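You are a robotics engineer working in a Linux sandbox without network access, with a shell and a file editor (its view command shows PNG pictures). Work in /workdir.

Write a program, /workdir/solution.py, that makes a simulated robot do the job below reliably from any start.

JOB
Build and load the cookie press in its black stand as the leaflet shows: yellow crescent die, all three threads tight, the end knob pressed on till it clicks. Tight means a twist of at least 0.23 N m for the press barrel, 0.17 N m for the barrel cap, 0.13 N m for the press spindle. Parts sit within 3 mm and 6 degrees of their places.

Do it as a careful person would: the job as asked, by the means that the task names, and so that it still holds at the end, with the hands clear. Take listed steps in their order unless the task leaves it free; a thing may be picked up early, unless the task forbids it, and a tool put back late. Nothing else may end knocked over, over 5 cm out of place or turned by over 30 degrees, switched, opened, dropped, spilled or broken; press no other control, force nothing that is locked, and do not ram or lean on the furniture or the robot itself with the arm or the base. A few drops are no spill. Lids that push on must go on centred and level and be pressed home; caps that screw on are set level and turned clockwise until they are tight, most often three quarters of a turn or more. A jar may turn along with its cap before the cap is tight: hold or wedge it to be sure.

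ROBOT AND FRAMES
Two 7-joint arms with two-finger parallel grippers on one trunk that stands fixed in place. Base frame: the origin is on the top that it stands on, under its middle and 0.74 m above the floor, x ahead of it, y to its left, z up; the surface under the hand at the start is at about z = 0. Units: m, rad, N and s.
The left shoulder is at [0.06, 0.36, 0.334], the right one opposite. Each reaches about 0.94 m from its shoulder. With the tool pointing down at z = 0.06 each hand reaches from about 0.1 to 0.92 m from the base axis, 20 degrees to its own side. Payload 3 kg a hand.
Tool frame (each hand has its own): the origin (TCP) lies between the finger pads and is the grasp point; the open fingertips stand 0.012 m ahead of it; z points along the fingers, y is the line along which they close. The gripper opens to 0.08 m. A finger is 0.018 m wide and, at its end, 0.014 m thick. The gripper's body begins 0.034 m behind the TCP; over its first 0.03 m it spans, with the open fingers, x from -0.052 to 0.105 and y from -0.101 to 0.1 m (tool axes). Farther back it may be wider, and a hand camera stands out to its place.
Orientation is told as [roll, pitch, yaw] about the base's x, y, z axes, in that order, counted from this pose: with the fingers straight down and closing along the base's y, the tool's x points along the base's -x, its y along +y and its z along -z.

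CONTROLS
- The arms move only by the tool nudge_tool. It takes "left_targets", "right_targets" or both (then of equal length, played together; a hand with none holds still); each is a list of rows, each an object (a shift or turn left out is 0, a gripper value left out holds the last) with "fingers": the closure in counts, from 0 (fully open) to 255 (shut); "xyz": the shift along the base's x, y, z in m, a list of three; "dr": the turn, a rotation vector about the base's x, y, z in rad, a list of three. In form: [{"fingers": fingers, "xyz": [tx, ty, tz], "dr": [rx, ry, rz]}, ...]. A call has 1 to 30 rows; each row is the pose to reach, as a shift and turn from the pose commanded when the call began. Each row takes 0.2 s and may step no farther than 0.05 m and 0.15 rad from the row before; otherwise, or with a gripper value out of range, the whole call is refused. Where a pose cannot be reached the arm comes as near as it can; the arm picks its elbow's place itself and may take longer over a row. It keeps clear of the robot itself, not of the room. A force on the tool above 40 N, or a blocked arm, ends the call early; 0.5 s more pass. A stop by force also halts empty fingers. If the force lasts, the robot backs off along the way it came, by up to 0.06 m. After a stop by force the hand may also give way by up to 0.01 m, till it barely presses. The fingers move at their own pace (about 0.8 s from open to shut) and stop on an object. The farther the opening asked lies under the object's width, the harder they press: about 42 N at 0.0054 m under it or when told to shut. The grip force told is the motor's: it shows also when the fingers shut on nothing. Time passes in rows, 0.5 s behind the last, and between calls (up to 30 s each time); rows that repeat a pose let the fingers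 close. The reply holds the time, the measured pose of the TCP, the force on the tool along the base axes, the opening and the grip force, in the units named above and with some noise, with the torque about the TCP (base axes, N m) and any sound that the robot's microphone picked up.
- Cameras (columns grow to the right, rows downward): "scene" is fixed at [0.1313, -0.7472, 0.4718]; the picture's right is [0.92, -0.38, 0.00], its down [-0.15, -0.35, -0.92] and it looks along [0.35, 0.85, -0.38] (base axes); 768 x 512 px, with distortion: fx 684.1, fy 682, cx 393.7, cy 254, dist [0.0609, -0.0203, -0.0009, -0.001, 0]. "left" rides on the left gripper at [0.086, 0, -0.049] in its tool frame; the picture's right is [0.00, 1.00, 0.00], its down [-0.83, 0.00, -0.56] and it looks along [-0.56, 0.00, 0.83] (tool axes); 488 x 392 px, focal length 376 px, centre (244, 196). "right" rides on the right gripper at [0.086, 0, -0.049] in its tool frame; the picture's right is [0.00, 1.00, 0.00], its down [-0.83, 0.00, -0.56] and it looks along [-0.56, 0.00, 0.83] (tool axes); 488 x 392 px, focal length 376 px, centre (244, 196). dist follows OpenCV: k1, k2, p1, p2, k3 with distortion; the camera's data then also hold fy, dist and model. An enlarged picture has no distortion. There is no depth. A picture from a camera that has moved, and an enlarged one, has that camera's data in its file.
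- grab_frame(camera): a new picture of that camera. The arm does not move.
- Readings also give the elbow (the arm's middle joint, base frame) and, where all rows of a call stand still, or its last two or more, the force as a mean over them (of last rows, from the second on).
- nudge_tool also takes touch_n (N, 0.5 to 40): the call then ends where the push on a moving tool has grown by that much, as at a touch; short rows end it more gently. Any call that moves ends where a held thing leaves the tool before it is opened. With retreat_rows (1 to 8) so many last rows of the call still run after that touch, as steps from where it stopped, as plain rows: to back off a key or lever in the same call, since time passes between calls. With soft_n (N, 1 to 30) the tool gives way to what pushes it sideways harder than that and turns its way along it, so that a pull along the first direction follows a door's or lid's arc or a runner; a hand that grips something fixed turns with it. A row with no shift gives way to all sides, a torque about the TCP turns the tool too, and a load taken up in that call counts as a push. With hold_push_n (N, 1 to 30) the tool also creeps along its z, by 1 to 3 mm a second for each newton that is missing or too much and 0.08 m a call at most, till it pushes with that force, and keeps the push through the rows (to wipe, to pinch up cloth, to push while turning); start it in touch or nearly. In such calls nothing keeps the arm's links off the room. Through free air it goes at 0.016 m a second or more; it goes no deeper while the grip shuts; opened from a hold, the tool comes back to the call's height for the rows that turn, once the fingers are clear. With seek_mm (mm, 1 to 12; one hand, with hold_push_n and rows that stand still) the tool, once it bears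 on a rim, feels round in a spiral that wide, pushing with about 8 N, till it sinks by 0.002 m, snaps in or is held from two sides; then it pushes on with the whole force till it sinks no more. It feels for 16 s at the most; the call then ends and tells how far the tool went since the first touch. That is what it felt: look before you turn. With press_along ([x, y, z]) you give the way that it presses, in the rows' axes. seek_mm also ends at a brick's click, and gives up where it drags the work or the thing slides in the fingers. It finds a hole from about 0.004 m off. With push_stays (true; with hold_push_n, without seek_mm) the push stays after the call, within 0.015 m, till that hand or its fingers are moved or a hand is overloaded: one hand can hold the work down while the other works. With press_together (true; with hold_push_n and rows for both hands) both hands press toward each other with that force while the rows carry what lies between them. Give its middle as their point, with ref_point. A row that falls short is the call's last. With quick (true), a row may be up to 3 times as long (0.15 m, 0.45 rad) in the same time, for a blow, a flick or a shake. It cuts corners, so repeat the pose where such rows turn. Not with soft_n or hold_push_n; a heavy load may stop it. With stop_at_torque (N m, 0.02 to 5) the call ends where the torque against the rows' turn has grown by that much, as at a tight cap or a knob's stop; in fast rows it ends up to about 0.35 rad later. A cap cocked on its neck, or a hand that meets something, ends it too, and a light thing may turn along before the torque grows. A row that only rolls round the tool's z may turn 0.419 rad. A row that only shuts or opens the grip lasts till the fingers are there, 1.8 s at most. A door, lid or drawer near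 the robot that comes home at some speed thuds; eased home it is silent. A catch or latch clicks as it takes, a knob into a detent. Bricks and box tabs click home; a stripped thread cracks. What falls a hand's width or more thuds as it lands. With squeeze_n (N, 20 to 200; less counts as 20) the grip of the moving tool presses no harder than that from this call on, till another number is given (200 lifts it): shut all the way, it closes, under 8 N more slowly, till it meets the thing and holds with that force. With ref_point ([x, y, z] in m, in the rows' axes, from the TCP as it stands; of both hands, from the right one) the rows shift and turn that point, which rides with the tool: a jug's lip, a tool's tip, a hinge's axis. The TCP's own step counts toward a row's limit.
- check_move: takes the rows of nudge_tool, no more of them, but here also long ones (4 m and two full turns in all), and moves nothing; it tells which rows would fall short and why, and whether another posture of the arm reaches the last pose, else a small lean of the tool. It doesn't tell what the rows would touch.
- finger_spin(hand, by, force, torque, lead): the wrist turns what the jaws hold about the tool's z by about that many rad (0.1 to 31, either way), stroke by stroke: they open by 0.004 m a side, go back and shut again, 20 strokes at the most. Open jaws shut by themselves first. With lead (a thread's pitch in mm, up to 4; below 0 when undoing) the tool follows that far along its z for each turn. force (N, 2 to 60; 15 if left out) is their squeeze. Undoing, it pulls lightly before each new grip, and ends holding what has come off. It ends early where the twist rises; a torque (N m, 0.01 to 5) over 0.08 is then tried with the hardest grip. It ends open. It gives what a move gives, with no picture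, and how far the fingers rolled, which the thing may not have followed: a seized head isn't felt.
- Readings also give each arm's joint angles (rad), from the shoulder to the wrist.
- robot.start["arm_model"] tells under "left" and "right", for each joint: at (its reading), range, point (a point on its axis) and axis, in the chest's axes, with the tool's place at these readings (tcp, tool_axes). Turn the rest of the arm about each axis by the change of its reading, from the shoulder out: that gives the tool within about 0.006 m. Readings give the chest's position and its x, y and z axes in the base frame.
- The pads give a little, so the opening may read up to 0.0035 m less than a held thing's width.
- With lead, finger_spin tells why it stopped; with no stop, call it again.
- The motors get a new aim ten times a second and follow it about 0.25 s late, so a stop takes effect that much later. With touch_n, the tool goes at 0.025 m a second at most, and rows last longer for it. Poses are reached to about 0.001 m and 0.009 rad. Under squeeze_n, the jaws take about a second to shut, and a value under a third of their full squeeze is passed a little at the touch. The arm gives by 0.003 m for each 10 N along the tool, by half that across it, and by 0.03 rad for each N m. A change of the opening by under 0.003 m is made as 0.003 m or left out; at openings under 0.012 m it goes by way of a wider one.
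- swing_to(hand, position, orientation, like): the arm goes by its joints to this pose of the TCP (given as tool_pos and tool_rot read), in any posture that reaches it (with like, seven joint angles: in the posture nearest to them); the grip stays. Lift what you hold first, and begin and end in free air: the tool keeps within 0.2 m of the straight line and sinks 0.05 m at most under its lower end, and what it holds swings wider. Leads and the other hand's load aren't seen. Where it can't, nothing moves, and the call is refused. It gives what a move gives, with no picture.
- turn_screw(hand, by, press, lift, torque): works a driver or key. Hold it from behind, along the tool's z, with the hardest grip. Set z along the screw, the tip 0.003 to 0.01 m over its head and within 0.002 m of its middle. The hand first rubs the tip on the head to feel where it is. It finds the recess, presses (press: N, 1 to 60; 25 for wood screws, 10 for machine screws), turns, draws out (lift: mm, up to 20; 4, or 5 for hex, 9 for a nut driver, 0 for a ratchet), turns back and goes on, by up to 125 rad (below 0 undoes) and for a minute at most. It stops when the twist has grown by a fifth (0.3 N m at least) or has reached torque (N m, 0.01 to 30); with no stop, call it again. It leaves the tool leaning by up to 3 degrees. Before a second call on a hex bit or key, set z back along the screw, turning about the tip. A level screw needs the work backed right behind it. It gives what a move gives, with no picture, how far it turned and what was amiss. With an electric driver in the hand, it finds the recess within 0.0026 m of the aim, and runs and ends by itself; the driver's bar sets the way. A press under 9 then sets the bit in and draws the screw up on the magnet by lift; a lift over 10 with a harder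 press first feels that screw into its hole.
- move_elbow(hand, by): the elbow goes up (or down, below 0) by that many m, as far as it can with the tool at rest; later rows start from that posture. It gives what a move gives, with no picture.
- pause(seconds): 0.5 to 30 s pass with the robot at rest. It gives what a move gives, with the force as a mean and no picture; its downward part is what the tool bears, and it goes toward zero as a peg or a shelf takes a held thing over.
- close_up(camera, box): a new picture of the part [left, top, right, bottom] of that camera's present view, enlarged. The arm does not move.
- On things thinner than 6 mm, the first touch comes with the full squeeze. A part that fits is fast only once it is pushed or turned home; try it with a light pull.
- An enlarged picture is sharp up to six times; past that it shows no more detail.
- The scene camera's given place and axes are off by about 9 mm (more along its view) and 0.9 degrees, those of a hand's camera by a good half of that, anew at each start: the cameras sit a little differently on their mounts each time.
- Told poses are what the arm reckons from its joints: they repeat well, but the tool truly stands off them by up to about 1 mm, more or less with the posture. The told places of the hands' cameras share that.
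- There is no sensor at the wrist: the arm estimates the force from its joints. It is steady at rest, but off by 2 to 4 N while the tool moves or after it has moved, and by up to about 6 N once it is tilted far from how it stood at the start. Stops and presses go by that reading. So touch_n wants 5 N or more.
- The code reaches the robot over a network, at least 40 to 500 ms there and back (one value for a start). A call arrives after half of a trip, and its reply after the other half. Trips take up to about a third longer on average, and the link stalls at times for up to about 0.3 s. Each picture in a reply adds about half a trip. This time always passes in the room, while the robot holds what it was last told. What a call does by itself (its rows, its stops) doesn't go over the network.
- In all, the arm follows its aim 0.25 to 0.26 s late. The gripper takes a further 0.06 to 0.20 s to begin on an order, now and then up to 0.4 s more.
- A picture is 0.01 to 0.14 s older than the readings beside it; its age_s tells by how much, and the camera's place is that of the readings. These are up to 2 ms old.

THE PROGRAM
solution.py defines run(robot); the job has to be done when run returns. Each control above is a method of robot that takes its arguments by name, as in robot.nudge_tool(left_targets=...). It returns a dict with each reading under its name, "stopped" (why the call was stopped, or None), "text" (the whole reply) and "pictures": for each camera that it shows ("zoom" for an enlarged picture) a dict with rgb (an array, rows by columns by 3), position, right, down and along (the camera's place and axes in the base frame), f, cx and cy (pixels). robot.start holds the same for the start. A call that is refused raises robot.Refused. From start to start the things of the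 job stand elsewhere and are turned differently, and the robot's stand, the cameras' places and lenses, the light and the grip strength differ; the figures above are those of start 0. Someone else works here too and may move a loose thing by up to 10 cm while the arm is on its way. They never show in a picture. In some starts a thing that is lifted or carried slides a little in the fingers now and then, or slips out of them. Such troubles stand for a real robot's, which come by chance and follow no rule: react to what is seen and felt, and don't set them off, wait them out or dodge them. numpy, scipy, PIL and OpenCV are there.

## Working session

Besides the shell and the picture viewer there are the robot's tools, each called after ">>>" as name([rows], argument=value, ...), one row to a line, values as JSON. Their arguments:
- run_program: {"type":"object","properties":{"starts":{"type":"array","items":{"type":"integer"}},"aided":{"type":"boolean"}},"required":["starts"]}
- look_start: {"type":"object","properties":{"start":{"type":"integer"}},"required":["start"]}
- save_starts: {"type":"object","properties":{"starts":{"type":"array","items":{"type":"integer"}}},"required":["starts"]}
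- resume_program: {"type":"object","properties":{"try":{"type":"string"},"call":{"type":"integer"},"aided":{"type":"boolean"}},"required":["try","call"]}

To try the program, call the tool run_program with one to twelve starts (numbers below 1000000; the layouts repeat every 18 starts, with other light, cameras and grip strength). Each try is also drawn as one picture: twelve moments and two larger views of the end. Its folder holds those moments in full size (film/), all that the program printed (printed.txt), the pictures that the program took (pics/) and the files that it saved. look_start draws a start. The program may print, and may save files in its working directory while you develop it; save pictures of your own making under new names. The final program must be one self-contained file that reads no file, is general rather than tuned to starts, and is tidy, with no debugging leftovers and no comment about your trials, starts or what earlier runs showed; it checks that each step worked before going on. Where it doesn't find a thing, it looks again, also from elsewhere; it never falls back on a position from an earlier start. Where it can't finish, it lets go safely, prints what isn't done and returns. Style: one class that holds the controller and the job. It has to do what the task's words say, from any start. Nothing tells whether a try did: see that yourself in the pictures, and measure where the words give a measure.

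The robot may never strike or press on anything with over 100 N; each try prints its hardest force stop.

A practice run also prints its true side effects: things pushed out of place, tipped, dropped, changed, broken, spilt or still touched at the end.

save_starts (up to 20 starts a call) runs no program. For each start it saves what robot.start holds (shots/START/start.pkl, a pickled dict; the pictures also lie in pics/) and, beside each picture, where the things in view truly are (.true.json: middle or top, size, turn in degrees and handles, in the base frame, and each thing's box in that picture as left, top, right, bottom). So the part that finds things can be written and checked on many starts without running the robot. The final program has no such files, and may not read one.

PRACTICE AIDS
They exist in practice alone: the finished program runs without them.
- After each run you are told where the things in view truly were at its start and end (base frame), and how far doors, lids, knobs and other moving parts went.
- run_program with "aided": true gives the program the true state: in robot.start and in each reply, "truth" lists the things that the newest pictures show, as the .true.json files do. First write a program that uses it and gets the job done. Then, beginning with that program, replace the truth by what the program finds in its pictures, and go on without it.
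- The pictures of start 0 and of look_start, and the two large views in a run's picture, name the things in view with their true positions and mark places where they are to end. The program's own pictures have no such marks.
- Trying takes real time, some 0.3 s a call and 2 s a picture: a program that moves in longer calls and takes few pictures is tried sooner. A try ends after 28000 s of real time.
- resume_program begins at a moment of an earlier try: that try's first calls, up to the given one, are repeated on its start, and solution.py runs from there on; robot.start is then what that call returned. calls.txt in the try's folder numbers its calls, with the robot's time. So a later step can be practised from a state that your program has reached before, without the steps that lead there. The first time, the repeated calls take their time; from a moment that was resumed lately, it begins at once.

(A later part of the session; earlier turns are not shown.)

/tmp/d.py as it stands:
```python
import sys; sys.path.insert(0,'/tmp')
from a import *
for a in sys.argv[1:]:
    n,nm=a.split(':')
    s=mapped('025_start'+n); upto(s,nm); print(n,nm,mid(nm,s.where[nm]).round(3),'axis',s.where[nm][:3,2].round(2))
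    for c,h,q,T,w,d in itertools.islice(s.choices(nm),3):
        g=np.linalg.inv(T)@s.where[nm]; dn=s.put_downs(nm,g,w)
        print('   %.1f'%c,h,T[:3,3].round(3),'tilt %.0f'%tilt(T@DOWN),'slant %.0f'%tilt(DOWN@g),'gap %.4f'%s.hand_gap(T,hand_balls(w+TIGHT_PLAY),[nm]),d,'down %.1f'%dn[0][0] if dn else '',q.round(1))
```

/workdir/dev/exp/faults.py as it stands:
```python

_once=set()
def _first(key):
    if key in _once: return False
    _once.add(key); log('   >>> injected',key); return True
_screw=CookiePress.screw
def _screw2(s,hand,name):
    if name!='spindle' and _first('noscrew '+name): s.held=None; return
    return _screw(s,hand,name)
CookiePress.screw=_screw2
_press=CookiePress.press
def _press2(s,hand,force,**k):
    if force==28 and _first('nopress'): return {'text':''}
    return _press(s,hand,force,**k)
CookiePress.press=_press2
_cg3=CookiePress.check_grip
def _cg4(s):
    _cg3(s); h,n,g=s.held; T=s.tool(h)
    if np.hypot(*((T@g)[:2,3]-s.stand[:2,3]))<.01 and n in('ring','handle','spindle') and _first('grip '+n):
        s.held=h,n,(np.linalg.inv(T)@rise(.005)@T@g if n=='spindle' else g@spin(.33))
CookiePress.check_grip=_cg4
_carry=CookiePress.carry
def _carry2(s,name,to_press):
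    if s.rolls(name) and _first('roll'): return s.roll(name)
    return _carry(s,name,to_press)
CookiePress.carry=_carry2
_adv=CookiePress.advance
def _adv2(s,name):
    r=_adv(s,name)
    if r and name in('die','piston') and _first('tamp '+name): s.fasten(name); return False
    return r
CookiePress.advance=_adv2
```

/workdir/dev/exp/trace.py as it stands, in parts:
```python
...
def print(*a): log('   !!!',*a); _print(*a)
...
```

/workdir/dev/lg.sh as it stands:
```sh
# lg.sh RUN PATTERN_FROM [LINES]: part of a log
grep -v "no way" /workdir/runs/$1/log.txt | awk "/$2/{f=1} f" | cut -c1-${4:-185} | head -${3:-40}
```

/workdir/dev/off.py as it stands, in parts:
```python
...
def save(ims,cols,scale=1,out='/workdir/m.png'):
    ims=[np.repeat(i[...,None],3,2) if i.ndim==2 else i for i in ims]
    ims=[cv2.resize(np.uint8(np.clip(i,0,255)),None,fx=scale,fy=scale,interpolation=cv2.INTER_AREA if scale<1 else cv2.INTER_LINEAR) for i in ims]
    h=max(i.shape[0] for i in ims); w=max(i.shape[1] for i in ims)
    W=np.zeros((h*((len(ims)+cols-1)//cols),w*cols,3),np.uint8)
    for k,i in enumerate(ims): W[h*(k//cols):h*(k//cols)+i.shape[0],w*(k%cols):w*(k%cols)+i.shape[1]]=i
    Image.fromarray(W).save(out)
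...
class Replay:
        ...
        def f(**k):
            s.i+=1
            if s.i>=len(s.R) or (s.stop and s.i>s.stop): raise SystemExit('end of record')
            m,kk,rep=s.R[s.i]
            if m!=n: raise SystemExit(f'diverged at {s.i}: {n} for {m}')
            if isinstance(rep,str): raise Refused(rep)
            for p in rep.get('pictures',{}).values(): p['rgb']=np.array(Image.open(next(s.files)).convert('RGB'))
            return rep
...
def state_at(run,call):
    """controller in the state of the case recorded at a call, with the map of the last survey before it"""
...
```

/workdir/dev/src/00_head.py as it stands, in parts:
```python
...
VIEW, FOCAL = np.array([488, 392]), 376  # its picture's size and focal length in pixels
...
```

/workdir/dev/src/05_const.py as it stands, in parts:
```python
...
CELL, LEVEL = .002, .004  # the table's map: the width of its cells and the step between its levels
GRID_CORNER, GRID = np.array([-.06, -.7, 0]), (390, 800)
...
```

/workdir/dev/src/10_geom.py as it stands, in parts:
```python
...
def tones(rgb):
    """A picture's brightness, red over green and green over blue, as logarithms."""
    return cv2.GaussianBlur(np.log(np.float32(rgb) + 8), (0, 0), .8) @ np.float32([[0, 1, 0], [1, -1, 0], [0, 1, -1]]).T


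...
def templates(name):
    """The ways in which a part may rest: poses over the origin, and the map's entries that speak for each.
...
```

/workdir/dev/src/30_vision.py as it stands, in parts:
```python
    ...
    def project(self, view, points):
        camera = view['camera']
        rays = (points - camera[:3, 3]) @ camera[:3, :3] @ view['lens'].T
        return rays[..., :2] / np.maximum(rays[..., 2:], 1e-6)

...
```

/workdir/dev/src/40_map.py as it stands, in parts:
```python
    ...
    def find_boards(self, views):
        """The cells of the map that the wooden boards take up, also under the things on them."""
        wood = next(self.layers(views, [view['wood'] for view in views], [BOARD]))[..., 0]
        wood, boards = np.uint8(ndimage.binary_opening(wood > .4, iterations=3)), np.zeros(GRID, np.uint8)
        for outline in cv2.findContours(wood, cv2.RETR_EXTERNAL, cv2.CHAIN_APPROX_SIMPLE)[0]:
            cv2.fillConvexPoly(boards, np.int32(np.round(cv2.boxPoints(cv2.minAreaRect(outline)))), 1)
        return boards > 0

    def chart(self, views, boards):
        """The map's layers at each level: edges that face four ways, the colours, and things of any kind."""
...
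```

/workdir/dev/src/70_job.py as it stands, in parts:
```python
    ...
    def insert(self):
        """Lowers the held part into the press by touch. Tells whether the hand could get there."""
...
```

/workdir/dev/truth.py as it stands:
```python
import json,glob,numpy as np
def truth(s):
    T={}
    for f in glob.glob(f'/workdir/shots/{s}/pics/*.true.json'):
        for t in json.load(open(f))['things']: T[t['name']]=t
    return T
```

>>> run_program(starts=[29,34,32], aided=true)

```text
start 29: the program ran to its end; ended at 1848 s after 801 calls; force stops 0; side effects: none; picture: runs/030_start29/film.png
truly, at the start (base frame, m): nose ring middle [0.295, 0.121, 0.015], turned 173.0 degrees; crescent die middle [0.208, 0.255, 0.018], turned -86.0 degrees; dough log middle [0.393, 0.219, 0.017], turned 95.0 degrees; press piston middle [0.238, -0.052, 0.028], turned -177.0 degrees; cross handle middle [0.23, -0.219, 0.015], turned -54.0 degrees; press barrel middle [0.387, 0.387, 0.025], turned 23.0 degrees; barrel cap middle [0.35, -0.111, 0.023], turned 115.0 degrees; press spindle middle [0.31, -0.26, 0.063], turned -90.0 degrees; end knob middle [0.236, -0.335, 0.009], turned -119.0 degrees; cookie press leaflet middle [0.56, 0.023, 0.133], turned -95.0 degrees; spindle board middle [0.27, -0.175, 0.019], turned -90.0 degrees; flower die middle [0.214, 0.17, 0.018], turned -86.0 degrees; die board middle [0.253, 0.258, 0.008], turned -86.0 degrees; thumb nut middle [0.41, 0.42, 0.008], turned -90.0 degrees
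truly, at the end (base frame, m): nose ring middle [0.28, 0.03, 0.016], turned 149.0 degrees; crescent die middle [0.279, 0.029, 0.011], turned -96.0 degrees; dough log middle [0.279, 0.029, 0.039], turned 12.0 degrees; press piston middle [0.279, 0.029, 0.085], turned -172.0 degrees; cross handle middle [0.28, 0.03, 0.198], turned -34.0 degrees; press barrel middle [0.28, 0.03, 0.06], turned 130.0 degrees; barrel cap middle [0.28, 0.03, 0.112], turned 104.0 degrees; press spindle middle [0.28, 0.03, 0.16], turned -148.0 degrees; end knob middle [0.28, 0.03, 0.214], turned 131.0 degrees; dough roller leaflet middle [0.584, 0.72, 0.133], turned -90.0 degrees; bridge bar middle [0.417, 0.72, 0.006], turned -90.0 degrees
Trying again: the ring did not go in
Trying again: the fingers missed the barrel

start 34: the program ran to its end; ended at 1885 s after 928 calls; force stops 0; side effects: none; picture: runs/030_start34/film.png
truly, at the start (base frame, m): nose ring middle [0.379, 0.186, 0.017], turned -147.0 degrees; crescent die middle [0.237, 0.277, 0.018], turned -85.0 degrees; dough log middle [0.342, 0.298, 0.034], turned 1.0 degrees; press piston middle [0.22, -0.034, 0.024], turned -82.0 degrees; cross handle middle [0.29, -0.181, 0.015], turned -1.0 degrees; press barrel middle [0.354, 0.462, 0.025], turned 72.0 degrees; barrel cap middle [0.418, -0.023, 0.02], turned 162.0 degrees; press spindle middle [0.36, -0.21, 0.063], turned -90.0 degrees; end knob middle [0.291, -0.281, 0.009], turned -32.0 degrees; cookie press leaflet middle [0.606, 0.122, 0.133], turned -97.0 degrees; thumb nut middle [0.46, 0.47, 0.008], turned -90.0 degrees; spindle board middle [0.32, -0.125, 0.019], turned -90.0 degrees; die board middle [0.282, 0.282, 0.008], turned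 -85.0 degrees; upper bearing block middle [0.393, 0.505, 0.019], turned -90.0 degrees; flower die middle [0.245, 0.193, 0.018], turned -85.0 degrees; star die middle [0.229, 0.362, 0.018], turned -85.0 degrees
truly, at the end (base frame, m): nose ring middle [0.33, 0.08, 0.016], turned -90.0 degrees; crescent die middle [0.33, 0.082, 0.011], turned -86.0 degrees; dough log middle [0.328, 0.081, 0.039], turned -8.0 degrees; press piston middle [0.336, 0.022, 0.014], turned 49.0 degrees; cross handle middle [0.29, -0.181, 0.015], turned -1.0 degrees; press barrel middle [0.33, 0.08, 0.06], turned 128.0 degrees; barrel cap middle [0.418, -0.023, 0.02], turned 162.0 degrees; press spindle middle [0.36, -0.21, 0.063], turned -90.0 degrees; end knob middle [0.291, -0.281, 0.009], turned -32.0 degrees
Trying again: the ring did not go in
Trying again: the barrel did not come up with the hand
Trying again: the left arm was stopped on its way: stopped (left hand): the held thing left the tool; the commanded pose is now the measured one
Trying again: the piston cannot be reached
Trying again: the piston cannot be reached
Trying again: the piston cannot be reached
Not done: piston, cap, spindle, handle, knob (the piston was not found)

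start 32: the program ran to its end; ended at 1789 s after 780 calls; force stops 0; side effects: none; picture: runs/030_start32/film.png
truly, at the start (base frame, m): nose ring middle [0.322, 0.207, 0.018], turned -86.0 degrees; crescent die middle [0.215, 0.326, 0.018], turned -89.0 degrees; dough log middle [0.315, 0.341, 0.034], turned -166.0 degrees; press piston middle [0.366, -0.105, 0.025], turned 170.0 degrees; cross handle middle [0.251, -0.134, 0.015], turned 87.0 degrees; press barrel middle [0.344, 0.47, 0.025], turned 63.0 degrees; barrel cap middle [0.367, 0.038, 0.02], turned -77.0 degrees; press spindle middle [0.31, -0.16, 0.063], turned -90.0 degrees; end knob middle [0.283, -0.211, 0.012], turned 169.0 degrees; cookie press leaflet middle [0.562, 0.148, 0.133], turned -91.0 degrees; thumb nut middle [0.41, 0.52, 0.008], turned -90.0 degrees; upper bearing block middle [0.343, 0.555, 0.019], turned -90.0 degrees; dough chute middle [0.42, 0.63, 0.017], turned -90.0 degrees; spindle board middle [0.27, -0.075, 0.019], turned -90.0 degrees; middle bearing block middle [0.275, 0.555, 0.021], turned -90.0 degrees; die board middle [0.26, 0.327, 0.008], turned -89.0 degrees
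truly, at the end (base frame, m): nose ring middle [0.28, 0.13, 0.016], turned 89.0 degrees; crescent die middle [0.28, 0.131, 0.011], turned -11.0 degrees; dough log middle [0.282, 0.13, 0.039], turned -172.0 degrees; press piston middle [0.281, 0.13, 0.085], turned 179.0 degrees; cross handle middle [0.28, 0.13, 0.198], turned 147.0 degrees; press barrel middle [0.28, 0.13, 0.06], turned -59.0 degrees; barrel cap middle [0.28, 0.13, 0.112], turned -64.0 degrees; press spindle middle [0.28, 0.13, 0.16], turned -151.0 degrees; end knob middle [0.28, 0.13, 0.214], turned -160.0 degrees; dough roller leaflet middle [0.584, 0.82, 0.133], turned -90.0 degrees
Trying again: the ring did not go in
Trying again: the ring is no longer where it was
Trying again: the left arm was stopped on its way: stopped (left hand): the held thing left the tool; the commanded pose is now the measured one
```

```bash
cd /workdir && grep -v "no way" runs/030_start29/log.txt | grep -v "last look\|approach\| pick \|put_down" | cut -c1-230 | head -75
```

```text
  70  111 calibrate [0.2801 0.0305 0.0000 t0.0 y0.1][[-0.4, -0.3, 0.4, 0.3, 0.1, -0.1, -0.0], [0.2, 0.7, -1.4, 5.0, -4.6, -11.0, -0.0]] (6s)
  70  111 map_table 12 views; missing []; leaflets ['[0.4600 0.0320 0.0000 t0.0 y-5.0]', '[0.4880 0.7220 0.0000 t0.0 y0.0]'] (12s)
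  76  139 study ring mid [0.2958 0.1227 0.0167] t10.7 y52.6 true [0.295, 0.121, 0.015] t11 y173.0 share 0.66 (6s)
  95  169 check_grip [0.7 0.0 21.0 | -1.0 -0.0 90.1] mid [0.2798 0.0305 0.0336] true [0.279, 0.029, 0.033] t0 y150.0 share 0.68 
   >>> injected grip ring
  97  172 glide right goal [0.2800 0.0309 0.0191 t1.0 y-78.7] at [0.2802 0.0312 0.0357 t1.0 y-78.7] touch F[-1.6, -0.7, 1.4] 
  98  189 press {'seek_mm': 4} at [0.2806 0.0319 0.0348 t0.9 y-74.7] the right tool went since the first touch: [0.0004, 0.0005, -0.001] 
 102  193 glide right goal [0.2800 0.0309 0.0231 t1.0 y-71.3] at [0.2805 0.0316 0.0343 t0.9 y-71.4] touch F[0.8, -1.5, 0.4] 
 105  196 glide right goal [0.2800 0.0309 0.0231 t1.0 y-86.2] at [0.2801 0.0306 0.0352 t0.9 y-86.1] touch F[-0.7, -1.3, 0.6] 
 107  199 glide right goal [0.2799 0.0308 0.0231 t1.0 y-63.8] at [0.2805 0.0316 0.0327 t1.4 y-63.9] touch F[0.1, -1.1, 0.9] 
 110  203 glide right goal [0.2801 0.0309 0.0231 t1.0 y-93.6] at [0.2802 0.0312 0.0352 t1.0 y-93.7] touch F[-0.4, 0.1, 1.8] 
 113  208 glide right goal [0.2799 0.0308 0.0231 t1.0 y-56.4] at [0.2804 0.0316 0.0329 t0.9 y-56.1] touch F[1.5, -2.1, 1.2] 
 117  213 glide right goal [0.2801 0.0309 0.0231 t1.0 y-101.0] at [0.2799 0.0312 0.0347 t0.8 y-101.0] touch F[-0.4, -0.5, 2.4] 
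 120  218 glide right goal [0.2798 0.0308 0.0231 t1.0 y-48.9] at [0.2798 0.0306 0.0349 t1.0 y-49.0] touch F[0.6, -0.2, 2.0] 
 120  218 turn_in [0.2798 0.0306 0.0349 t1.0 y-49.0] 
   !!! Trying again: the ring did not go in
 127  227 check_grip [0.6 0.0 20.6 | -0.6 0.0 71.2] mid [0.2921 0.2922 0.0574] true [0.291, 0.292, 0.059] t0 y151.0 share 0.52 
 129  231 glide right goal [0.2918 0.2923 0.0221 t1.0 y-60.0] at [0.2917 0.2925 0.0270 t1.0 y-59.9] touch F[0.2, -0.6, 2.1] 
 137  244 study ring mid [0.291  0.2922 0.0173] t0.0 y-90.0 true [0.29, 0.292, 0.018] t0 y150.0 share 0.69 (6s)
 156  272 check_grip [0.4 0.0 22.8 | 0.4 0.0 -90.1] mid [0.2802 0.0307 0.0333] true [0.279, 0.03, 0.032] t1 y151.0 share 0.66 
 158  276 glide right goal [0.2795 0.0305 0.0208 t0.4 y0.1] at [0.2802 0.0312 0.0306 t0.4 y-0.2] touch F[0.1, -1.5, 2.2] 
 165  287 study ring mid [0.2807 0.0321 0.018 ] t1.4 y-149.4 true [0.279, 0.03, 0.016] t0 y150.0 share 0.64 (7s)
 171  306 study die mid [0.2088 0.2558 0.0171] t0.0 y-22.5 true [0.208, 0.255, 0.018] t0 y-86.0 share 0.63 
 191  335 check_grip [0.5 0.0 9.9 | -0.4 0.0 149.9] mid [0.28   0.0308 0.0395] true [0.279, 0.03, 0.038] t0 y-93.0 share 0.85 
 193  337 glide right goal [0.2798 0.0309 0.0396 t0.4 y-60.0] at [0.2802 0.0306 0.0397 t0.6 y-60.2]  F[-1.2, -1.4, 0.7] 
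 200  348 study die mid [0.2799 0.0313 0.0129] t2.0 y119.9 true [0.279, 0.03, 0.011] t0 y-93.0 share 0.82 
   >>> injected tamp die
 204  357 glide right goal [0.2801 0.0305 0.0237 t0.0 y90.1] at [0.2800 0.0305 0.0265 t0.3 y90.2] touch F[-2.0, -1.0, 1.6] 
 205  360 press {} at [0.2801 0.0309 0.0264 t0.3 y90.2]  
 206  362 fasten done 
 210  368 study die mid [0.2798 0.0306 0.0139] t7.5 y-50.3 true [0.279, 0.03, 0.011] t0 y-93.0 share 0.70 
 223  398 study barrel mid [0.3878 0.3878 0.0245] t93.1 y-146.7 true [0.387, 0.387, 0.025] t93 y23.0 share 0.39 (11s)
   >>> injected roll
 227  421 glide right goal [0.3970 0.3883 0.0556 t22.9 y-146.7] at [0.3978 0.3883 0.0618 t23.2 y-146.6] touch F[1.2, -1.6, 3.1] 
 229  427 roll done true [0.367, 0.372, 0.025] t93 y31.0 
 256  457 map_table 12 views; missing []; leaflets ['[0.4600 0.0320 0.0000 t0.0 y-5.0]', '[0.4880 0.7220 0.0000 t0.0 y0.0]'] (10s)
 268  492 study barrel mid [0.3673 0.3729 0.0257] t92.7 y-147.6 true [0.367, 0.372, 0.025] t93 y31.0 share 0.40 (7s)
 296  549 check_grip [72.3 0.0 12.5 | -57.3 -0.0 -90.3] mid [0.292  0.26   0.0732] true [0.29, 0.261, 0.073] t91 y29.0 share 0.48 
 300  555 glide right goal [0.2793 0.2819 0.0404 t0.1 y-60.0] at [0.2784 0.2823 0.0440 t0.5 y-59.9] touch F[0.1, -1.0, 1.1] 
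 308  571 study barrel mid [0.2856 0.2591 0.0319] t92.2 y-150.9 true [0.285, 0.259, 0.033] t93 y28.0 share 0.44 (13s)
 325  613 check_grip [-73.1 0.0 4.7 | 57.3 -0.0 90.1] mid [ 0.2608 -0.1396  0.0985] true [0.261, -0.14, 0.1] t10 y166.0 share 0.45 
 327  617 glide right goal [0.2611 -0.1382 0.0792 t80.5 y-120.0] at [0.2617 -0.1383 0.0840 t80.5 y-121.2] touch F[2.1, 2.2, 5.3] 
 340  647 study barrel mid [ 0.2675 -0.1324  0.0553] t0.0 y0.1 true [0.267, -0.133, 0.056] t0 y165.0 share 0.45 (13s)
   !!! Trying again: the fingers missed the barrel
 358  689 study barrel unknown true [0.303, -0.181, 0.056] t0 y163.0 share 0.25 (7s)
 387  736 map_table 12 views; missing []; leaflets ['[0.4600 0.0320 0.0000 t0.0 y-5.0]', '[0.4880 0.7220 0.0000 t0.0 y0.0]'] (11s)
 393  757 study barrel mid [ 0.3037 -0.1808  0.0552] t0.0 y-45.3 true [0.303, -0.181, 0.056] t0 y163.0 share 0.42 (7s)
 410  788 check_grip [1.6 0.0 79.9 | -0.5 0.0 164.7] mid [0.2803 0.0302 0.0855] true [0.28, 0.03, 0.086] t1 y149.0 share 0.46 
 412  791 glide left goal [0.2798 0.0314 0.0914 t0.5 y-75.2] at [0.2795 0.0308 0.0993 t0.7 y-75.1] touch F[0.5, 0.8, -0.6] 
   >>> injected noscrew barrel
 424  814 study barrel mid [0.2795 0.0297 0.0671] t0.2 y22.8 true [0.279, 0.03, 0.067] t0 y149.0 share 0.51 (6s)
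 429  892 call [0.2807 0.0295 0.0946 t0.1 y140.4] fingers rolled: 15.882 / strokes: 6 
 430  930 call [0.2800 0.0300 0.0924 t0.2 y-73.1] fingers rolled: 3.316 / strokes: 4 / stopped: the twist at the wrist rose to the torque asked for 
 432  934 fasten done 
 436  940 study barrel mid [0.28   0.0304 0.0597] t0.7 y21.9 true [0.28, 0.03, 0.06] t0 y135.0 share 0.52 (5s)
 446  964 study dough mid [0.3936 0.2192 0.017 ] t89.0 y-84.2 true [0.393, 0.219, 0.017] t91 y95.0 share 0.57 (3s)
 475 1014 check_grip [-26.4 0.0 16.6 | 54.0 0.0 95.5] mid [0.2436 0.2595 0.075 ] true [0.24, 0.26, 0.074] t170 y57.0 share 0.84 
 477 1017 glide right goal [0.2491 0.2600 0.0403 t59.9 y180.0] at [0.2493 0.2607 0.0424 t59.8 y-179.6]  F[3.9, -1.3, 5.9] 
 486 1036 study dough mid [0.2471 0.2631 0.0325] t0.0 y-109.5 true [0.246, 0.263, 0.034] t180 y54.0 share 0.62 (4s)
 511 1071 check_grip [0.0 0.0 43.6 | 0.3 0.0 -135.1] mid [0.2795 0.0308 0.1464] true [0.279, 0.031, 0.148] t180 y13.0 share 0.81 
 513 1077 glide right goal [0.2801 0.0308 0.1215 t0.3 y-105.0] at [0.2800 0.0303 0.1217 t0.1 y-105.0]  F[0.4, -1.7, 1.0] 
 522 1089 study dough mid [0.2802 0.0299 0.0387] t0.8 y-126.9 true [0.28, 0.03, 0.039] t180 y14.0 share 0.75 
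 532 1110 study piston mid [ 0.2384 -0.0513  0.0277] t0.0 y-156.2 true [0.238, -0.052, 0.028] t0 y-177.0 share 0.84 (3s)
 550 1137 check_grip [-0.1 0.0 39.1 | 0.6 -0.0 -104.7] mid [0.2795 0.0305 0.1395] true [0.279, 0.03, 0.141] t0 y-170.0 share 0.71 
 553 1142 glide left goal [0.2800 0.0309 0.1216 t0.6 y-74.6] at [0.2803 0.0317 0.1226 t0.4 y-74.8]  F[1.1, 0.6, -1.5] 
 565 1164 study piston mid [0.2798 0.0299 0.0856] t0.1 y-116.6 true [0.28, 0.03, 0.085] t0 y-170.0 share 0.66 (3s)
   >>> injected tamp piston
 569 1174 glide right goal [0.2801 0.0305 0.1131 t0.0 y150.1] at [0.2798 0.0305 0.1143 t0.0 y149.9]  F[-0.1, -1.8, 3.9] 
 570 1176 press {} at [0.2801 0.0306 0.1087 t0.1 y149.9]  
 571 1179 fasten done 
 575 1186 study piston mid [0.2808 0.0296 0.0838] t0.5 y-116.0 true [0.28, 0.03, 0.085] t0 y-170.0 share 0.67 
 585 1211 study cap mid [ 0.3505 -0.1105  0.0231] t0.0 y-54.2 true [0.35, -0.111, 0.023] t0 y115.0 share 0.80 (5s)
 604 1241 check_grip [-0.1 0.0 18.6 | 0.2 -0.0 149.6] mid [0.2802 0.0305 0.1348] true [0.28, 0.03, 0.135] t0 y109.0 share 0.71 
 607 1245 glide left goal [0.2801 0.0305 0.1136 t0.2 y-90.3] at [0.2800 0.0302 0.1203 t0.2 y-90.3] touch F[0.4, 0.3, -1.6] 
   >>> injected noscrew cap
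```

```bash
cd /workdir && bash dev/lg.sh 030_start34 "study piston" 45 190
```

```text
 479 1020 study piston mid [ 0.2203 -0.0342  0.0241] t17.2 y-65.5 true [0.22, -0.034, 0.024] t17 y-82.0 share 0.81 (3s)
 481 1029 approach left tool [0.2146 -0.0354 0.0426 t19.8 y-87.4] grip [5.6 0.0 38.5 | -9.9 0.0 153.7] direct True 
 490 1040 pick open 0.0144 force 22.9 grip [5.3 0.0 38.5 | -9.9 -0.0 153.8] 
 492 1043 call heard: thud / stopped (left hand): the held thing left the tool; the commanded pose is now the measured one 
   !!! Trying again: the left arm was stopped on its way: stopped (left hand): the held thing left the tool; the commanded pose is now the measured one
 521 1084 map_table 12 views; missing ['piston']; leaflets ['[0.5060 0.1340 0.0000 t0.0 y-8.0]', '[0.5400 0.7700 0.0000 t0.0 y0.0]'] (10s)
 528 1107 study piston unknown true [0.336, 0.022, 0.014] t111 y49.0 share 0.35 
 554 1146 map_table 12 views; missing []; leaflets ['[0.5060 0.1340 0.0000 t0.0 y-8.0]', '[0.5400 0.7700 0.0000 t0.0 y0.0]'] (10s)
 562 1167 study piston unknown true [0.336, 0.022, 0.014] t111 y49.0 share 0.40 
 562 1167 map_table 12 views; missing []; leaflets ['[0.5060 0.1340 0.0000 t0.0 y-8.0]', '[0.5400 0.7700 0.0000 t0.0 y0.0]'] (9s)
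 571 1196 study piston mid [0.5294 0.6498 0.0185] t125.3 y-86.6 true [0.336, 0.022, 0.014] t111 y49.0 share 0.47 (5s)
 571 1196 approach none 
   !!! Trying again: the piston cannot be reached
 580 1220 study piston unknown true [0.336, 0.022, 0.014] t111 y49.0 share 0.42 
 607 1257 map_table 12 views; missing ['piston']; leaflets ['[0.5060 0.1340 0.0000 t0.0 y-8.0]', '[0.5400 0.7700 0.0000 t0.0 y0.0]'] (9s)
 614 1282 study piston unknown true [0.336, 0.022, 0.014] t111 y49.0 share 0.35 
 640 1318 map_table 12 views; missing []; leaflets ['[0.5060 0.1340 0.0000 t0.0 y-8.0]', '[0.5400 0.7700 0.0000 t0.0 y0.0]'] (10s)
 646 1337 study piston unknown true [0.336, 0.022, 0.014] t111 y49.0 share 0.33 
 646 1337 map_table 12 views; missing []; leaflets ['[0.5060 0.1340 0.0000 t0.0 y-8.0]', '[0.5400 0.7700 0.0000 t0.0 y0.0]'] (10s)
 655 1361 study piston unknown true [0.336, 0.022, 0.014] t111 y49.0 share 0.40 
 655 1361 map_table 12 views; missing ['piston']; leaflets ['[0.5060 0.1340 0.0000 t0.0 y-8.0]', '[0.5400 0.7700 0.0000 t0.0 y0.0]'] (10s)
 661 1387 study piston unknown true [0.336, 0.022, 0.014] t111 y49.0 share 0.36 
 687 1423 map_table 12 views; missing []; leaflets ['[0.5060 0.1340 0.0000 t0.0 y-8.0]', '[0.5400 0.7700 0.0000 t0.0 y0.0]'] (9s)
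 695 1444 study piston mid [0.5264 0.6648 0.0106] t111.9 y-81.7 true [0.336, 0.022, 0.014] t111 y49.0 share 0.48 (5s)
 695 1444 approach none 
   !!! Trying again: the piston cannot be reached
 704 1464 study piston unknown true [0.336, 0.022, 0.014] t111 y49.0 share 0.33 
 732 1503 map_table 12 views; missing []; leaflets ['[0.5060 0.1340 0.0000 t0.0 y-8.0]', '[0.5400 0.7700 0.0000 t0.0 y0.0]'] (9s)
 741 1529 study piston unknown true [0.336, 0.022, 0.014] t111 y49.0 share 0.18 (3s)
 741 1529 map_table 12 views; missing []; leaflets ['[0.5060 0.1340 0.0000 t0.0 y-8.0]', '[0.5400 0.7700 0.0000 t0.0 y0.0]'] (9s)
 747 1551 study piston unknown true [0.336, 0.022, 0.014] t111 y49.0 share 0.19 
 747 1551 map_table 12 views; missing ['piston']; leaflets ['[0.5060 0.1340 0.0000 t0.0 y-8.0]', '[0.5400 0.7700 0.0000 t0.0 y0.0]'] (10s)
 751 1570 study piston unknown true [0.336, 0.022, 0.014] t111 y49.0 share 0.33 
 777 1603 map_table 12 views; missing ['piston']; leaflets ['[0.5060 0.1340 0.0000 t0.0 y-8.0]', '[0.5400 0.7700 0.0000 t0.0 y0.0]'] (9s)
 784 1624 study piston unknown true [0.336, 0.022, 0.014] t111 y49.0 share 0.40 
 810 1658 map_table 12 views; missing []; leaflets ['[0.5060 0.1340 0.0000 t0.0 y-8.0]', '[0.5400 0.7700 0.0000 t0.0 y0.0]'] (10s)
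 818 1681 study piston mid [0.5237 0.6581 0.0174] t111.9 y-88.3 true [0.336, 0.022, 0.014] t111 y49.0 share 0.46 (5s)
 818 1681 approach none 
   !!! Trying again: the piston cannot be reached
 827 1700 study piston unknown true [0.336, 0.022, 0.014] t111 y49.0 share 0.37 
 855 1738 map_table 12 views; missing []; leaflets ['[0.5060 0.1340 0.0000 t0.0 y-8.0]', '[0.5400 0.7700 0.0000 t0.0 y0.0]'] (9s)
 864 1762 study piston unknown true [0.336, 0.022, 0.014] t111 y49.0 share 0.29 
 864 1762 map_table 12 views; missing ['piston']; leaflets ['[0.5060 0.1340 0.0000 t0.0 y-8.0]', '[0.5400 0.7700 0.0000 t0.0 y0.0]'] (9s)
 868 1779 study piston unknown true [0.336, 0.022, 0.014] t111 y49.0 share 0.37 
 894 1813 map_table 12 views; missing ['piston']; leaflets ['[0.5060 0.1340 0.0000 t0.0 y-8.0]', '[0.5400 0.7700 0.0000 t0.0 y0.0]'] (9s)
```

```bash
cd /workdir && for r in 29 32; do bash dev/lg.sh 030_start$r "noscrew cap" 70 175 | grep -v "last look\|approach\| pick \|put_down" | sed 's/ F\[.*//' ; echo; done; grep -A1 "injected roll" runs/030_start3[24]/log.txt | cut -c1-180;  grep "roll done" runs/030_start3[24]/log.txt
```

```text
   >>> injected noscrew cap
 620 1270 study cap mid [0.2803 0.0299 0.1159] t0.2 y142.2 true [0.28, 0.03, 0.117] t0 y108.0 share 0.80 (4s)
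 627 1348 call [0.2808 0.0300 0.1136 t0.2 y150.1] fingers rolled: 15.708 / strokes: 6 
 628 1384 call [0.2808 0.0298 0.1116 t0.9 y-61.9] fingers rolled: 3.526 / strokes: 4 / stopped: the twist at the wrist rose to the torque asked for 
 630 1388 fasten done 
 634 1394 study cap mid [0.2806 0.0303 0.1101] t0.4 y146.8 true [0.28, 0.03, 0.111] t0 y104.0 share 0.78 (4s)
 644 1421 study spindle mid [ 0.3108 -0.2597  0.0625] t0.0 y-28.9 true [0.31, -0.26, 0.063] t0 y-90.0 share 0.58 (4s)
 663 1449 check_grip [-0.5 0.0 85.3 | 0.9 0.0 179.8] mid [0.2795 0.0301 0.1922] true [0.28, 0.03, 0.193] t0 y-61.0 share 0.65 
   >>> injected grip spindle
 667 1454 glide left goal [0.2793 0.0306 0.1863 t0.9 y-0.1] at [0.2793 0.0304 0.1982 t0.8 y0.1] touch
 668 1471 press {'seek_mm': 4} at [0.2802 0.0308 0.1966 t1.0 y-0.0] the left tool went since the first touch: [0.0005, 0.0005, -0.0015] 
 670 1535 call [0.2802 0.0302 0.1941 t0.9 y-60.0] fingers rolled: 16.755 / strokes: 6 
 671 1593 call [0.2805 0.0308 0.1899 t1.1 y61.3] fingers rolled: 10.42 / strokes: 6 / stopped: the twist at the wrist rose to the torque asked for 
 677 1603 study spindle mid [0.28   0.0306 0.1584] t0.3 y-23.4 true [0.28, 0.03, 0.16] t0 y-143.0 share 0.66 
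 683 1616 study handle mid [ 0.2307 -0.2188  0.0157] t0.0 y-53.6 true [0.23, -0.219, 0.015] t0 y-54.0 share 0.63 (5s)
 700 1642 check_grip [0.7 0.0 19.1 | 0.5 0.0 180.0] mid [0.2805 0.0306 0.2339] true [0.28, 0.031, 0.234] t0 y-23.0 share 0.66 
   >>> injected grip handle
 704 1648 glide left goal [0.2794 0.0311 0.2021 t0.5 y-42.4] at [0.2803 0.0306 0.2231 t0.7 y-42.4] touch
 705 1665 press {'seek_mm': 4} at [0.2806 0.0299 0.2222 t0.8 y-41.2] the left tool went since the first touch: [0.0007, -0.0003, -0.0004] 
 708 1670 glide left goal [0.2793 0.0310 0.2061 t0.5 y-34.9] at [0.2797 0.0305 0.2095 t0.6 y-34.8] touch
 708 1670 turn_in [0.2797 0.0305 0.2095 t0.6 y-34.8] 
 715 1681 study handle mid [0.28   0.0304 0.198 ] t0.1 y-34.3 true [0.28, 0.03, 0.198] t0 y-34.0 share 0.63 (9s)
 727 1703 study knob mid [ 0.2365 -0.3339  0.0093] t179.5 y-23.1 true [0.236, -0.335, 0.009] t180 y-119.0 share 0.79 (3s)
 743 1730 check_grip [-3.5 0.0 -1.3 | 19.1 -0.0 -136.8] mid [ 0.2759 -0.1076  0.0593] true [0.275, -0.107, 0.06] t110 y10.0 share 0.70 
 745 1734 glide left goal [0.2782 -0.1118 0.0176 t50.4 y120.0] at [0.2782 -0.1124 0.0231 t50.8 y119.9] touch
 755 1752 study knob mid [ 0.2818 -0.1117  0.018 ] t84.3 y-151.4 true [0.281, -0.112, 0.018] t86 y39.0 share 0.73 (4s)
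 775 1794 check_grip [19.9 0.0 14.1 | -53.7 -0.0 -89.9] mid [0.2801 0.0305 0.2228] true [0.277, 0.03, 0.232] t2 y128.0 share 0.32 
 777 1798 glide right goal [0.2856 0.0274 0.2220 t69.7 y-29.5] at [0.2859 0.0274 0.2288 t69.9 y-29.7] touch
   >>> injected nopress
 789 1822 study knob mid [0.2801 0.0304 0.2147] t1.0 y-0.1 true [0.28, 0.03, 0.215] t0 y130.0 share 0.67 (3s)
 793 1831 glide left goal [0.2801 0.0305 0.2308 t0.0 y-29.9] at [0.2809 0.0303 0.2362 t0.5 y-30.0] touch
 794 1833 call heard: snap 
 794 1833 press {} at [0.2822 0.0286 0.2351 t0.5 y-29.5] heard: snap 
 795 1836 fasten done 
 799 1842 study knob mid [0.2801 0.0302 0.2135] t3.4 y-0.0 true [0.28, 0.03, 0.214] t0 y131.0 share 0.68 

   >>> injected noscrew cap
 630 1263 study cap mid [0.28   0.1302 0.1165] t0.2 y-90.6 true [0.28, 0.13, 0.117] t0 y-49.0 share 0.78 (4s)
 635 1349 call [0.2796 0.1305 0.1129 t0.7 y-111.5] fingers rolled: 18.85 / strokes: 8 / stopped: the twist at the wrist rose to the torque asked for 
 637 1352 fasten done 
 641 1359 study cap mid [0.2796 0.1304 0.1106] t0.2 y-0.2 true [0.28, 0.13, 0.111] t0 y-63.0 share 0.78 (4s)
 651 1381 study spindle mid [ 0.3103 -0.1597  0.0622] t0.0 y-29.0 true [0.31, -0.16, 0.063] t0 y-90.0 share 0.56 (4s)
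 668 1405 check_grip [-1.5 0.0 85.1 | 1.0 -0.0 165.0] mid [0.2791 0.1312 0.192 ] true [0.28, 0.131, 0.193] t0 y-61.0 share 0.75 
   >>> injected grip spindle
 671 1409 glide left goal [0.2801 0.1304 0.1861 t1.0 y-14.9] at [0.2801 0.1302 0.1979 t1.0 y-15.2] touch
 672 1426 press {'seek_mm': 4} at [0.2799 0.1289 0.1969 t1.3 y-14.6] the left tool went since the first touch: [-0.0004, -0.001, -0.0011] 
 674 1489 call [0.2794 0.1307 0.1947 t0.2 y-95.4] fingers rolled: 17.104 / strokes: 6 
 675 1552 call [0.2797 0.1312 0.1922 t0.2 y55.5] fingers rolled: 9.495 / strokes: 7 / stopped: the twist at the wrist rose to the torque asked for 
 685 1572 study spindle mid [0.28   0.1305 0.1587] t0.1 y-22.0 true [0.28, 0.13, 0.16] t0 y-142.0 share 0.60 (3s)
 695 1598 study handle mid [ 0.2515 -0.1337  0.0153] t0.0 y-92.5 true [0.251, -0.134, 0.015] t0 y87.0 share 0.63 (5s)
 711 1627 check_grip [0.2 0.0 18.7 | 0.3 -0.0 -0.1] mid [0.2801 0.1304 0.234 ] true [0.28, 0.13, 0.234] t0 y158.0 share 0.62 
   >>> injected grip handle
 713 1632 glide left goal [0.2802 0.1302 0.2017 t0.3 y139.1] at [0.2802 0.1302 0.2221 t0.1 y139.0] touch
 714 1649 press {'seek_mm': 4} at [0.2799 0.1291 0.2216 t0.1 y139.6] the left tool went since the first touch: [-0.0003, -0.001, -0.0004] 
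 718 1654 glide left goal [0.2803 0.1302 0.2057 t0.3 y146.5] at [0.2799 0.1297 0.2088 t0.6 y146.5] touch
 718 1654 turn_in [0.2799 0.1297 0.2088 t0.6 y146.5] 
 729 1676 study handle mid [0.2798 0.13   0.1975] t0.2 y147.1 true [0.28, 0.13, 0.198] t0 y147.0 share 0.59 (9s)
 739 1710 study knob mid [ 0.2827 -0.2094  0.0116] t31.0 y23.1 true [0.283, -0.211, 0.012] t32 y169.0 share 0.60 
 755 1738 check_grip [-0.4 0.0 15.2 | 0.4 -0.0 -99.2] mid [0.2803 0.1304 0.2356] true [0.28, 0.13, 0.236] t4 y-157.0 share 0.55 
 757 1742 glide left goal [0.2798 0.1305 0.2137 t0.4 y140.8] at [0.2801 0.1300 0.2216 t0.4 y140.5] touch
   >>> injected nopress
 768 1759 study knob mid [0.2797 0.1303 0.215 ] t2.6 y60.1 true [0.28, 0.13, 0.215] t0 y-160.0 share 0.69 
 772 1769 glide right goal [0.2800 0.1304 0.2313 t0.0 y-60.0] at [0.2798 0.1309 0.2356 t0.1 y-59.9] touch
 773 1772 call heard: snap 
 773 1772 press {} at [0.2811 0.1333 0.2347 t0.8 y-59.9] heard: snap 
 774 1774 fasten done 
 778 1780 study knob mid [0.2801 0.1304 0.2138] t2.1 y83.2 true [0.28, 0.13, 0.214] t0 y-160.0 share 0.67 

runs/030_start32/log.txt:   >>> injected roll
runs/030_start32/log.txt- 275  508 glide left goal [0.3596 0.5106 0.0572 t22.9 y-113.4] at [0.3600 0.5107 0.0639 t23.0 y-113.6] touch F[1.2, 0.3, 1.2] 
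--
runs/030_start34/log.txt:   >>> injected roll
runs/030_start34/log.txt- 233  455 glide left goal [0.3583 0.4679 0.0565 t11.5 y-104.6] at [0.3584 0.4673 0.0621 t11.3 y-104.8] touch F[2.1, 0.4, 0.0] 
runs/030_start32/log.txt: 277  514 roll done true [0.341, 0.482, 0.025] t93 y73.0 
runs/030_start32/log.txt: 324  616 roll done true [0.324, 0.445, 0.025] t93 y75.0 
runs/030_start34/log.txt: 235  460 roll done true [0.348, 0.439, 0.025] t93 y75.0 
```

```bash
cd /workdir && cat > /tmp/p.py <<'E'
import sys; sys.path.insert(0,'/workdir/dev')
from off import *
s,c=state_at('030_start34',528); P=np.array([.336,.022,.014]); ims=[]
for v in s.S:
    uv=s.project(v,P)
    if (np.abs(uv-VIEW/2)<VIEW/2-10).all():
        ims.append(cv2.resize(cv2.getRectSubPix(v['rgb'],(90,90),uv.tolist()),None,fx=3,fy=3,interpolation=cv2.INTER_CUBIC))
        t=tones(v['rgb']); t=t-(np.percentile(t[...,0],75),*s.white[v['hand']])
        ims.append(cv2.resize(cv2.getRectSubPix(np.float32(128+t*(300,900,900)),(90,90),uv.tolist()),None,fx=3,fy=3,interpolation=cv2.INTER_NEAREST))
save(ims,4)
E
python3 /tmp/p.py
```

```text
(no output)
```

View /workdir/m.png

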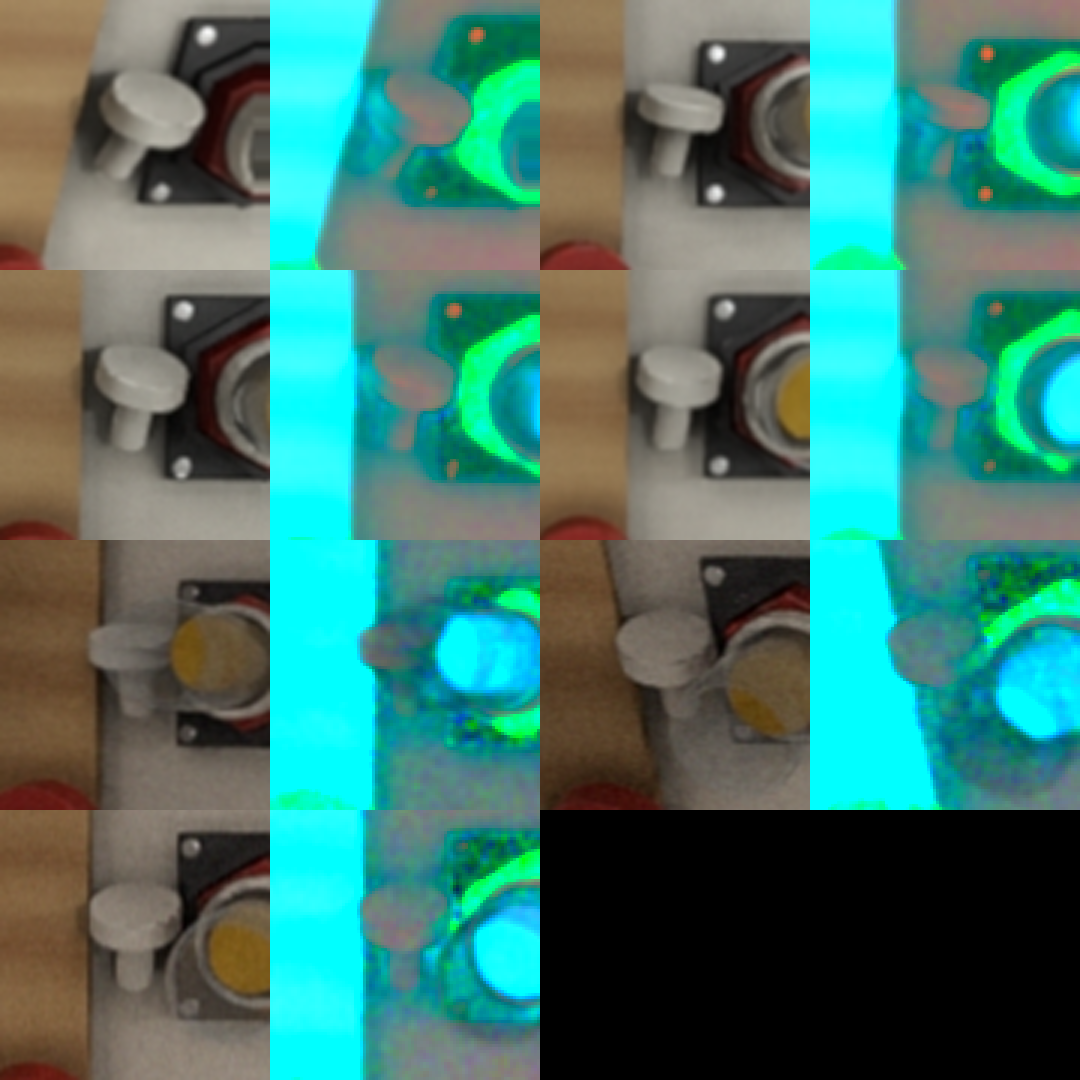

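```bash
cd /workdir; cat > /tmp/p.py <<'E'
import sys; sys.path.insert(0,'/workdir/dev')
from off import *
P=np.array([.336,.022,.014]); ims=[]
for call in (528,562,614):
    s,c=state_at('030_start34',call); boards=s.find_boards(s.S); chart=s.chart(s.S,boards); name='piston'
    corner=(40,40); size=np.array(GRID)-80; E=C=0; 
    for pose, sets in templates(name):
        for lift in (0, 3):
            shares = []
            for entries in sets:
                total = np.zeros(size, np.int16)
                for layer, level, x, y in (entries + (0, lift, *corner)).tolist():
                    total += chart[layer, level, x:x + size[0], y:y + size[1]]
                shares.append(total / np.float32(100 * len(entries)))
            edges, inner, outer = shares
            E=np.maximum(E,np.maximum(edges,0)*inner); C=np.maximum(C,np.maximum(edges,0)*(inner-1.5*outer))
    pl=GRID_CORNER[:2] + CELL * (np.moveaxis(np.indices(E.shape), 0, 2) + 40)
    for nm,M in(('edge',E),('colour',C)):
        M=M.copy(); out=[]
        for _ in range(7):
            x,y=ndimage.maximum_position(M); out.append('%.3f(%.2f,%.2f)%s'%(M[x,y],*pl[x,y],'*'*int(np.linalg.norm(pl[x,y]-P[:2])<.012))); M[np.linalg.norm(pl-pl[x,y],axis=2)<.018]=0
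        print(call,nm,*out)
    ims.append(E*900)
save(ims,1)
E
python3 /tmp/p.py
```

```text
528 edge 0.268(0.34,0.02)* 0.257(0.42,0.54) 0.242(0.52,0.61) 0.239(0.52,0.65) 0.235(0.42,0.61) 0.234(0.29,0.13) 0.230(0.43,0.73)
528 colour 0.225(0.58,0.52) 0.221(0.29,-0.28) 0.219(0.13,-0.30) 0.216(0.15,-0.35) 0.215(0.50,0.17) 0.210(0.46,-0.05) 0.207(0.11,-0.27)
562 edge 0.248(0.41,0.60) 0.247(0.45,0.66) 0.240(0.52,0.65) 0.235(0.43,0.73) 0.234(0.34,0.02)* 0.233(0.52,0.62) 0.229(0.47,0.66)
562 colour 0.218(0.51,0.65) 0.216(0.13,-0.30) 0.214(0.29,-0.28) 0.212(0.11,-0.28) 0.208(0.51,0.75) 0.207(0.51,0.78) 0.206(0.51,0.67)
614 edge 0.264(0.34,0.02)* 0.238(0.46,-0.04) 0.232(0.49,0.17) 0.232(0.11,-0.27) 0.228(0.35,0.63) 0.227(0.48,0.66) 0.227(0.39,0.02)
614 colour 0.232(0.11,-0.27) 0.226(0.49,0.17) 0.217(0.29,-0.28) 0.213(0.25,0.02) 0.209(0.59,0.52) 0.209(0.49,0.23) 0.205(0.15,-0.35)
```

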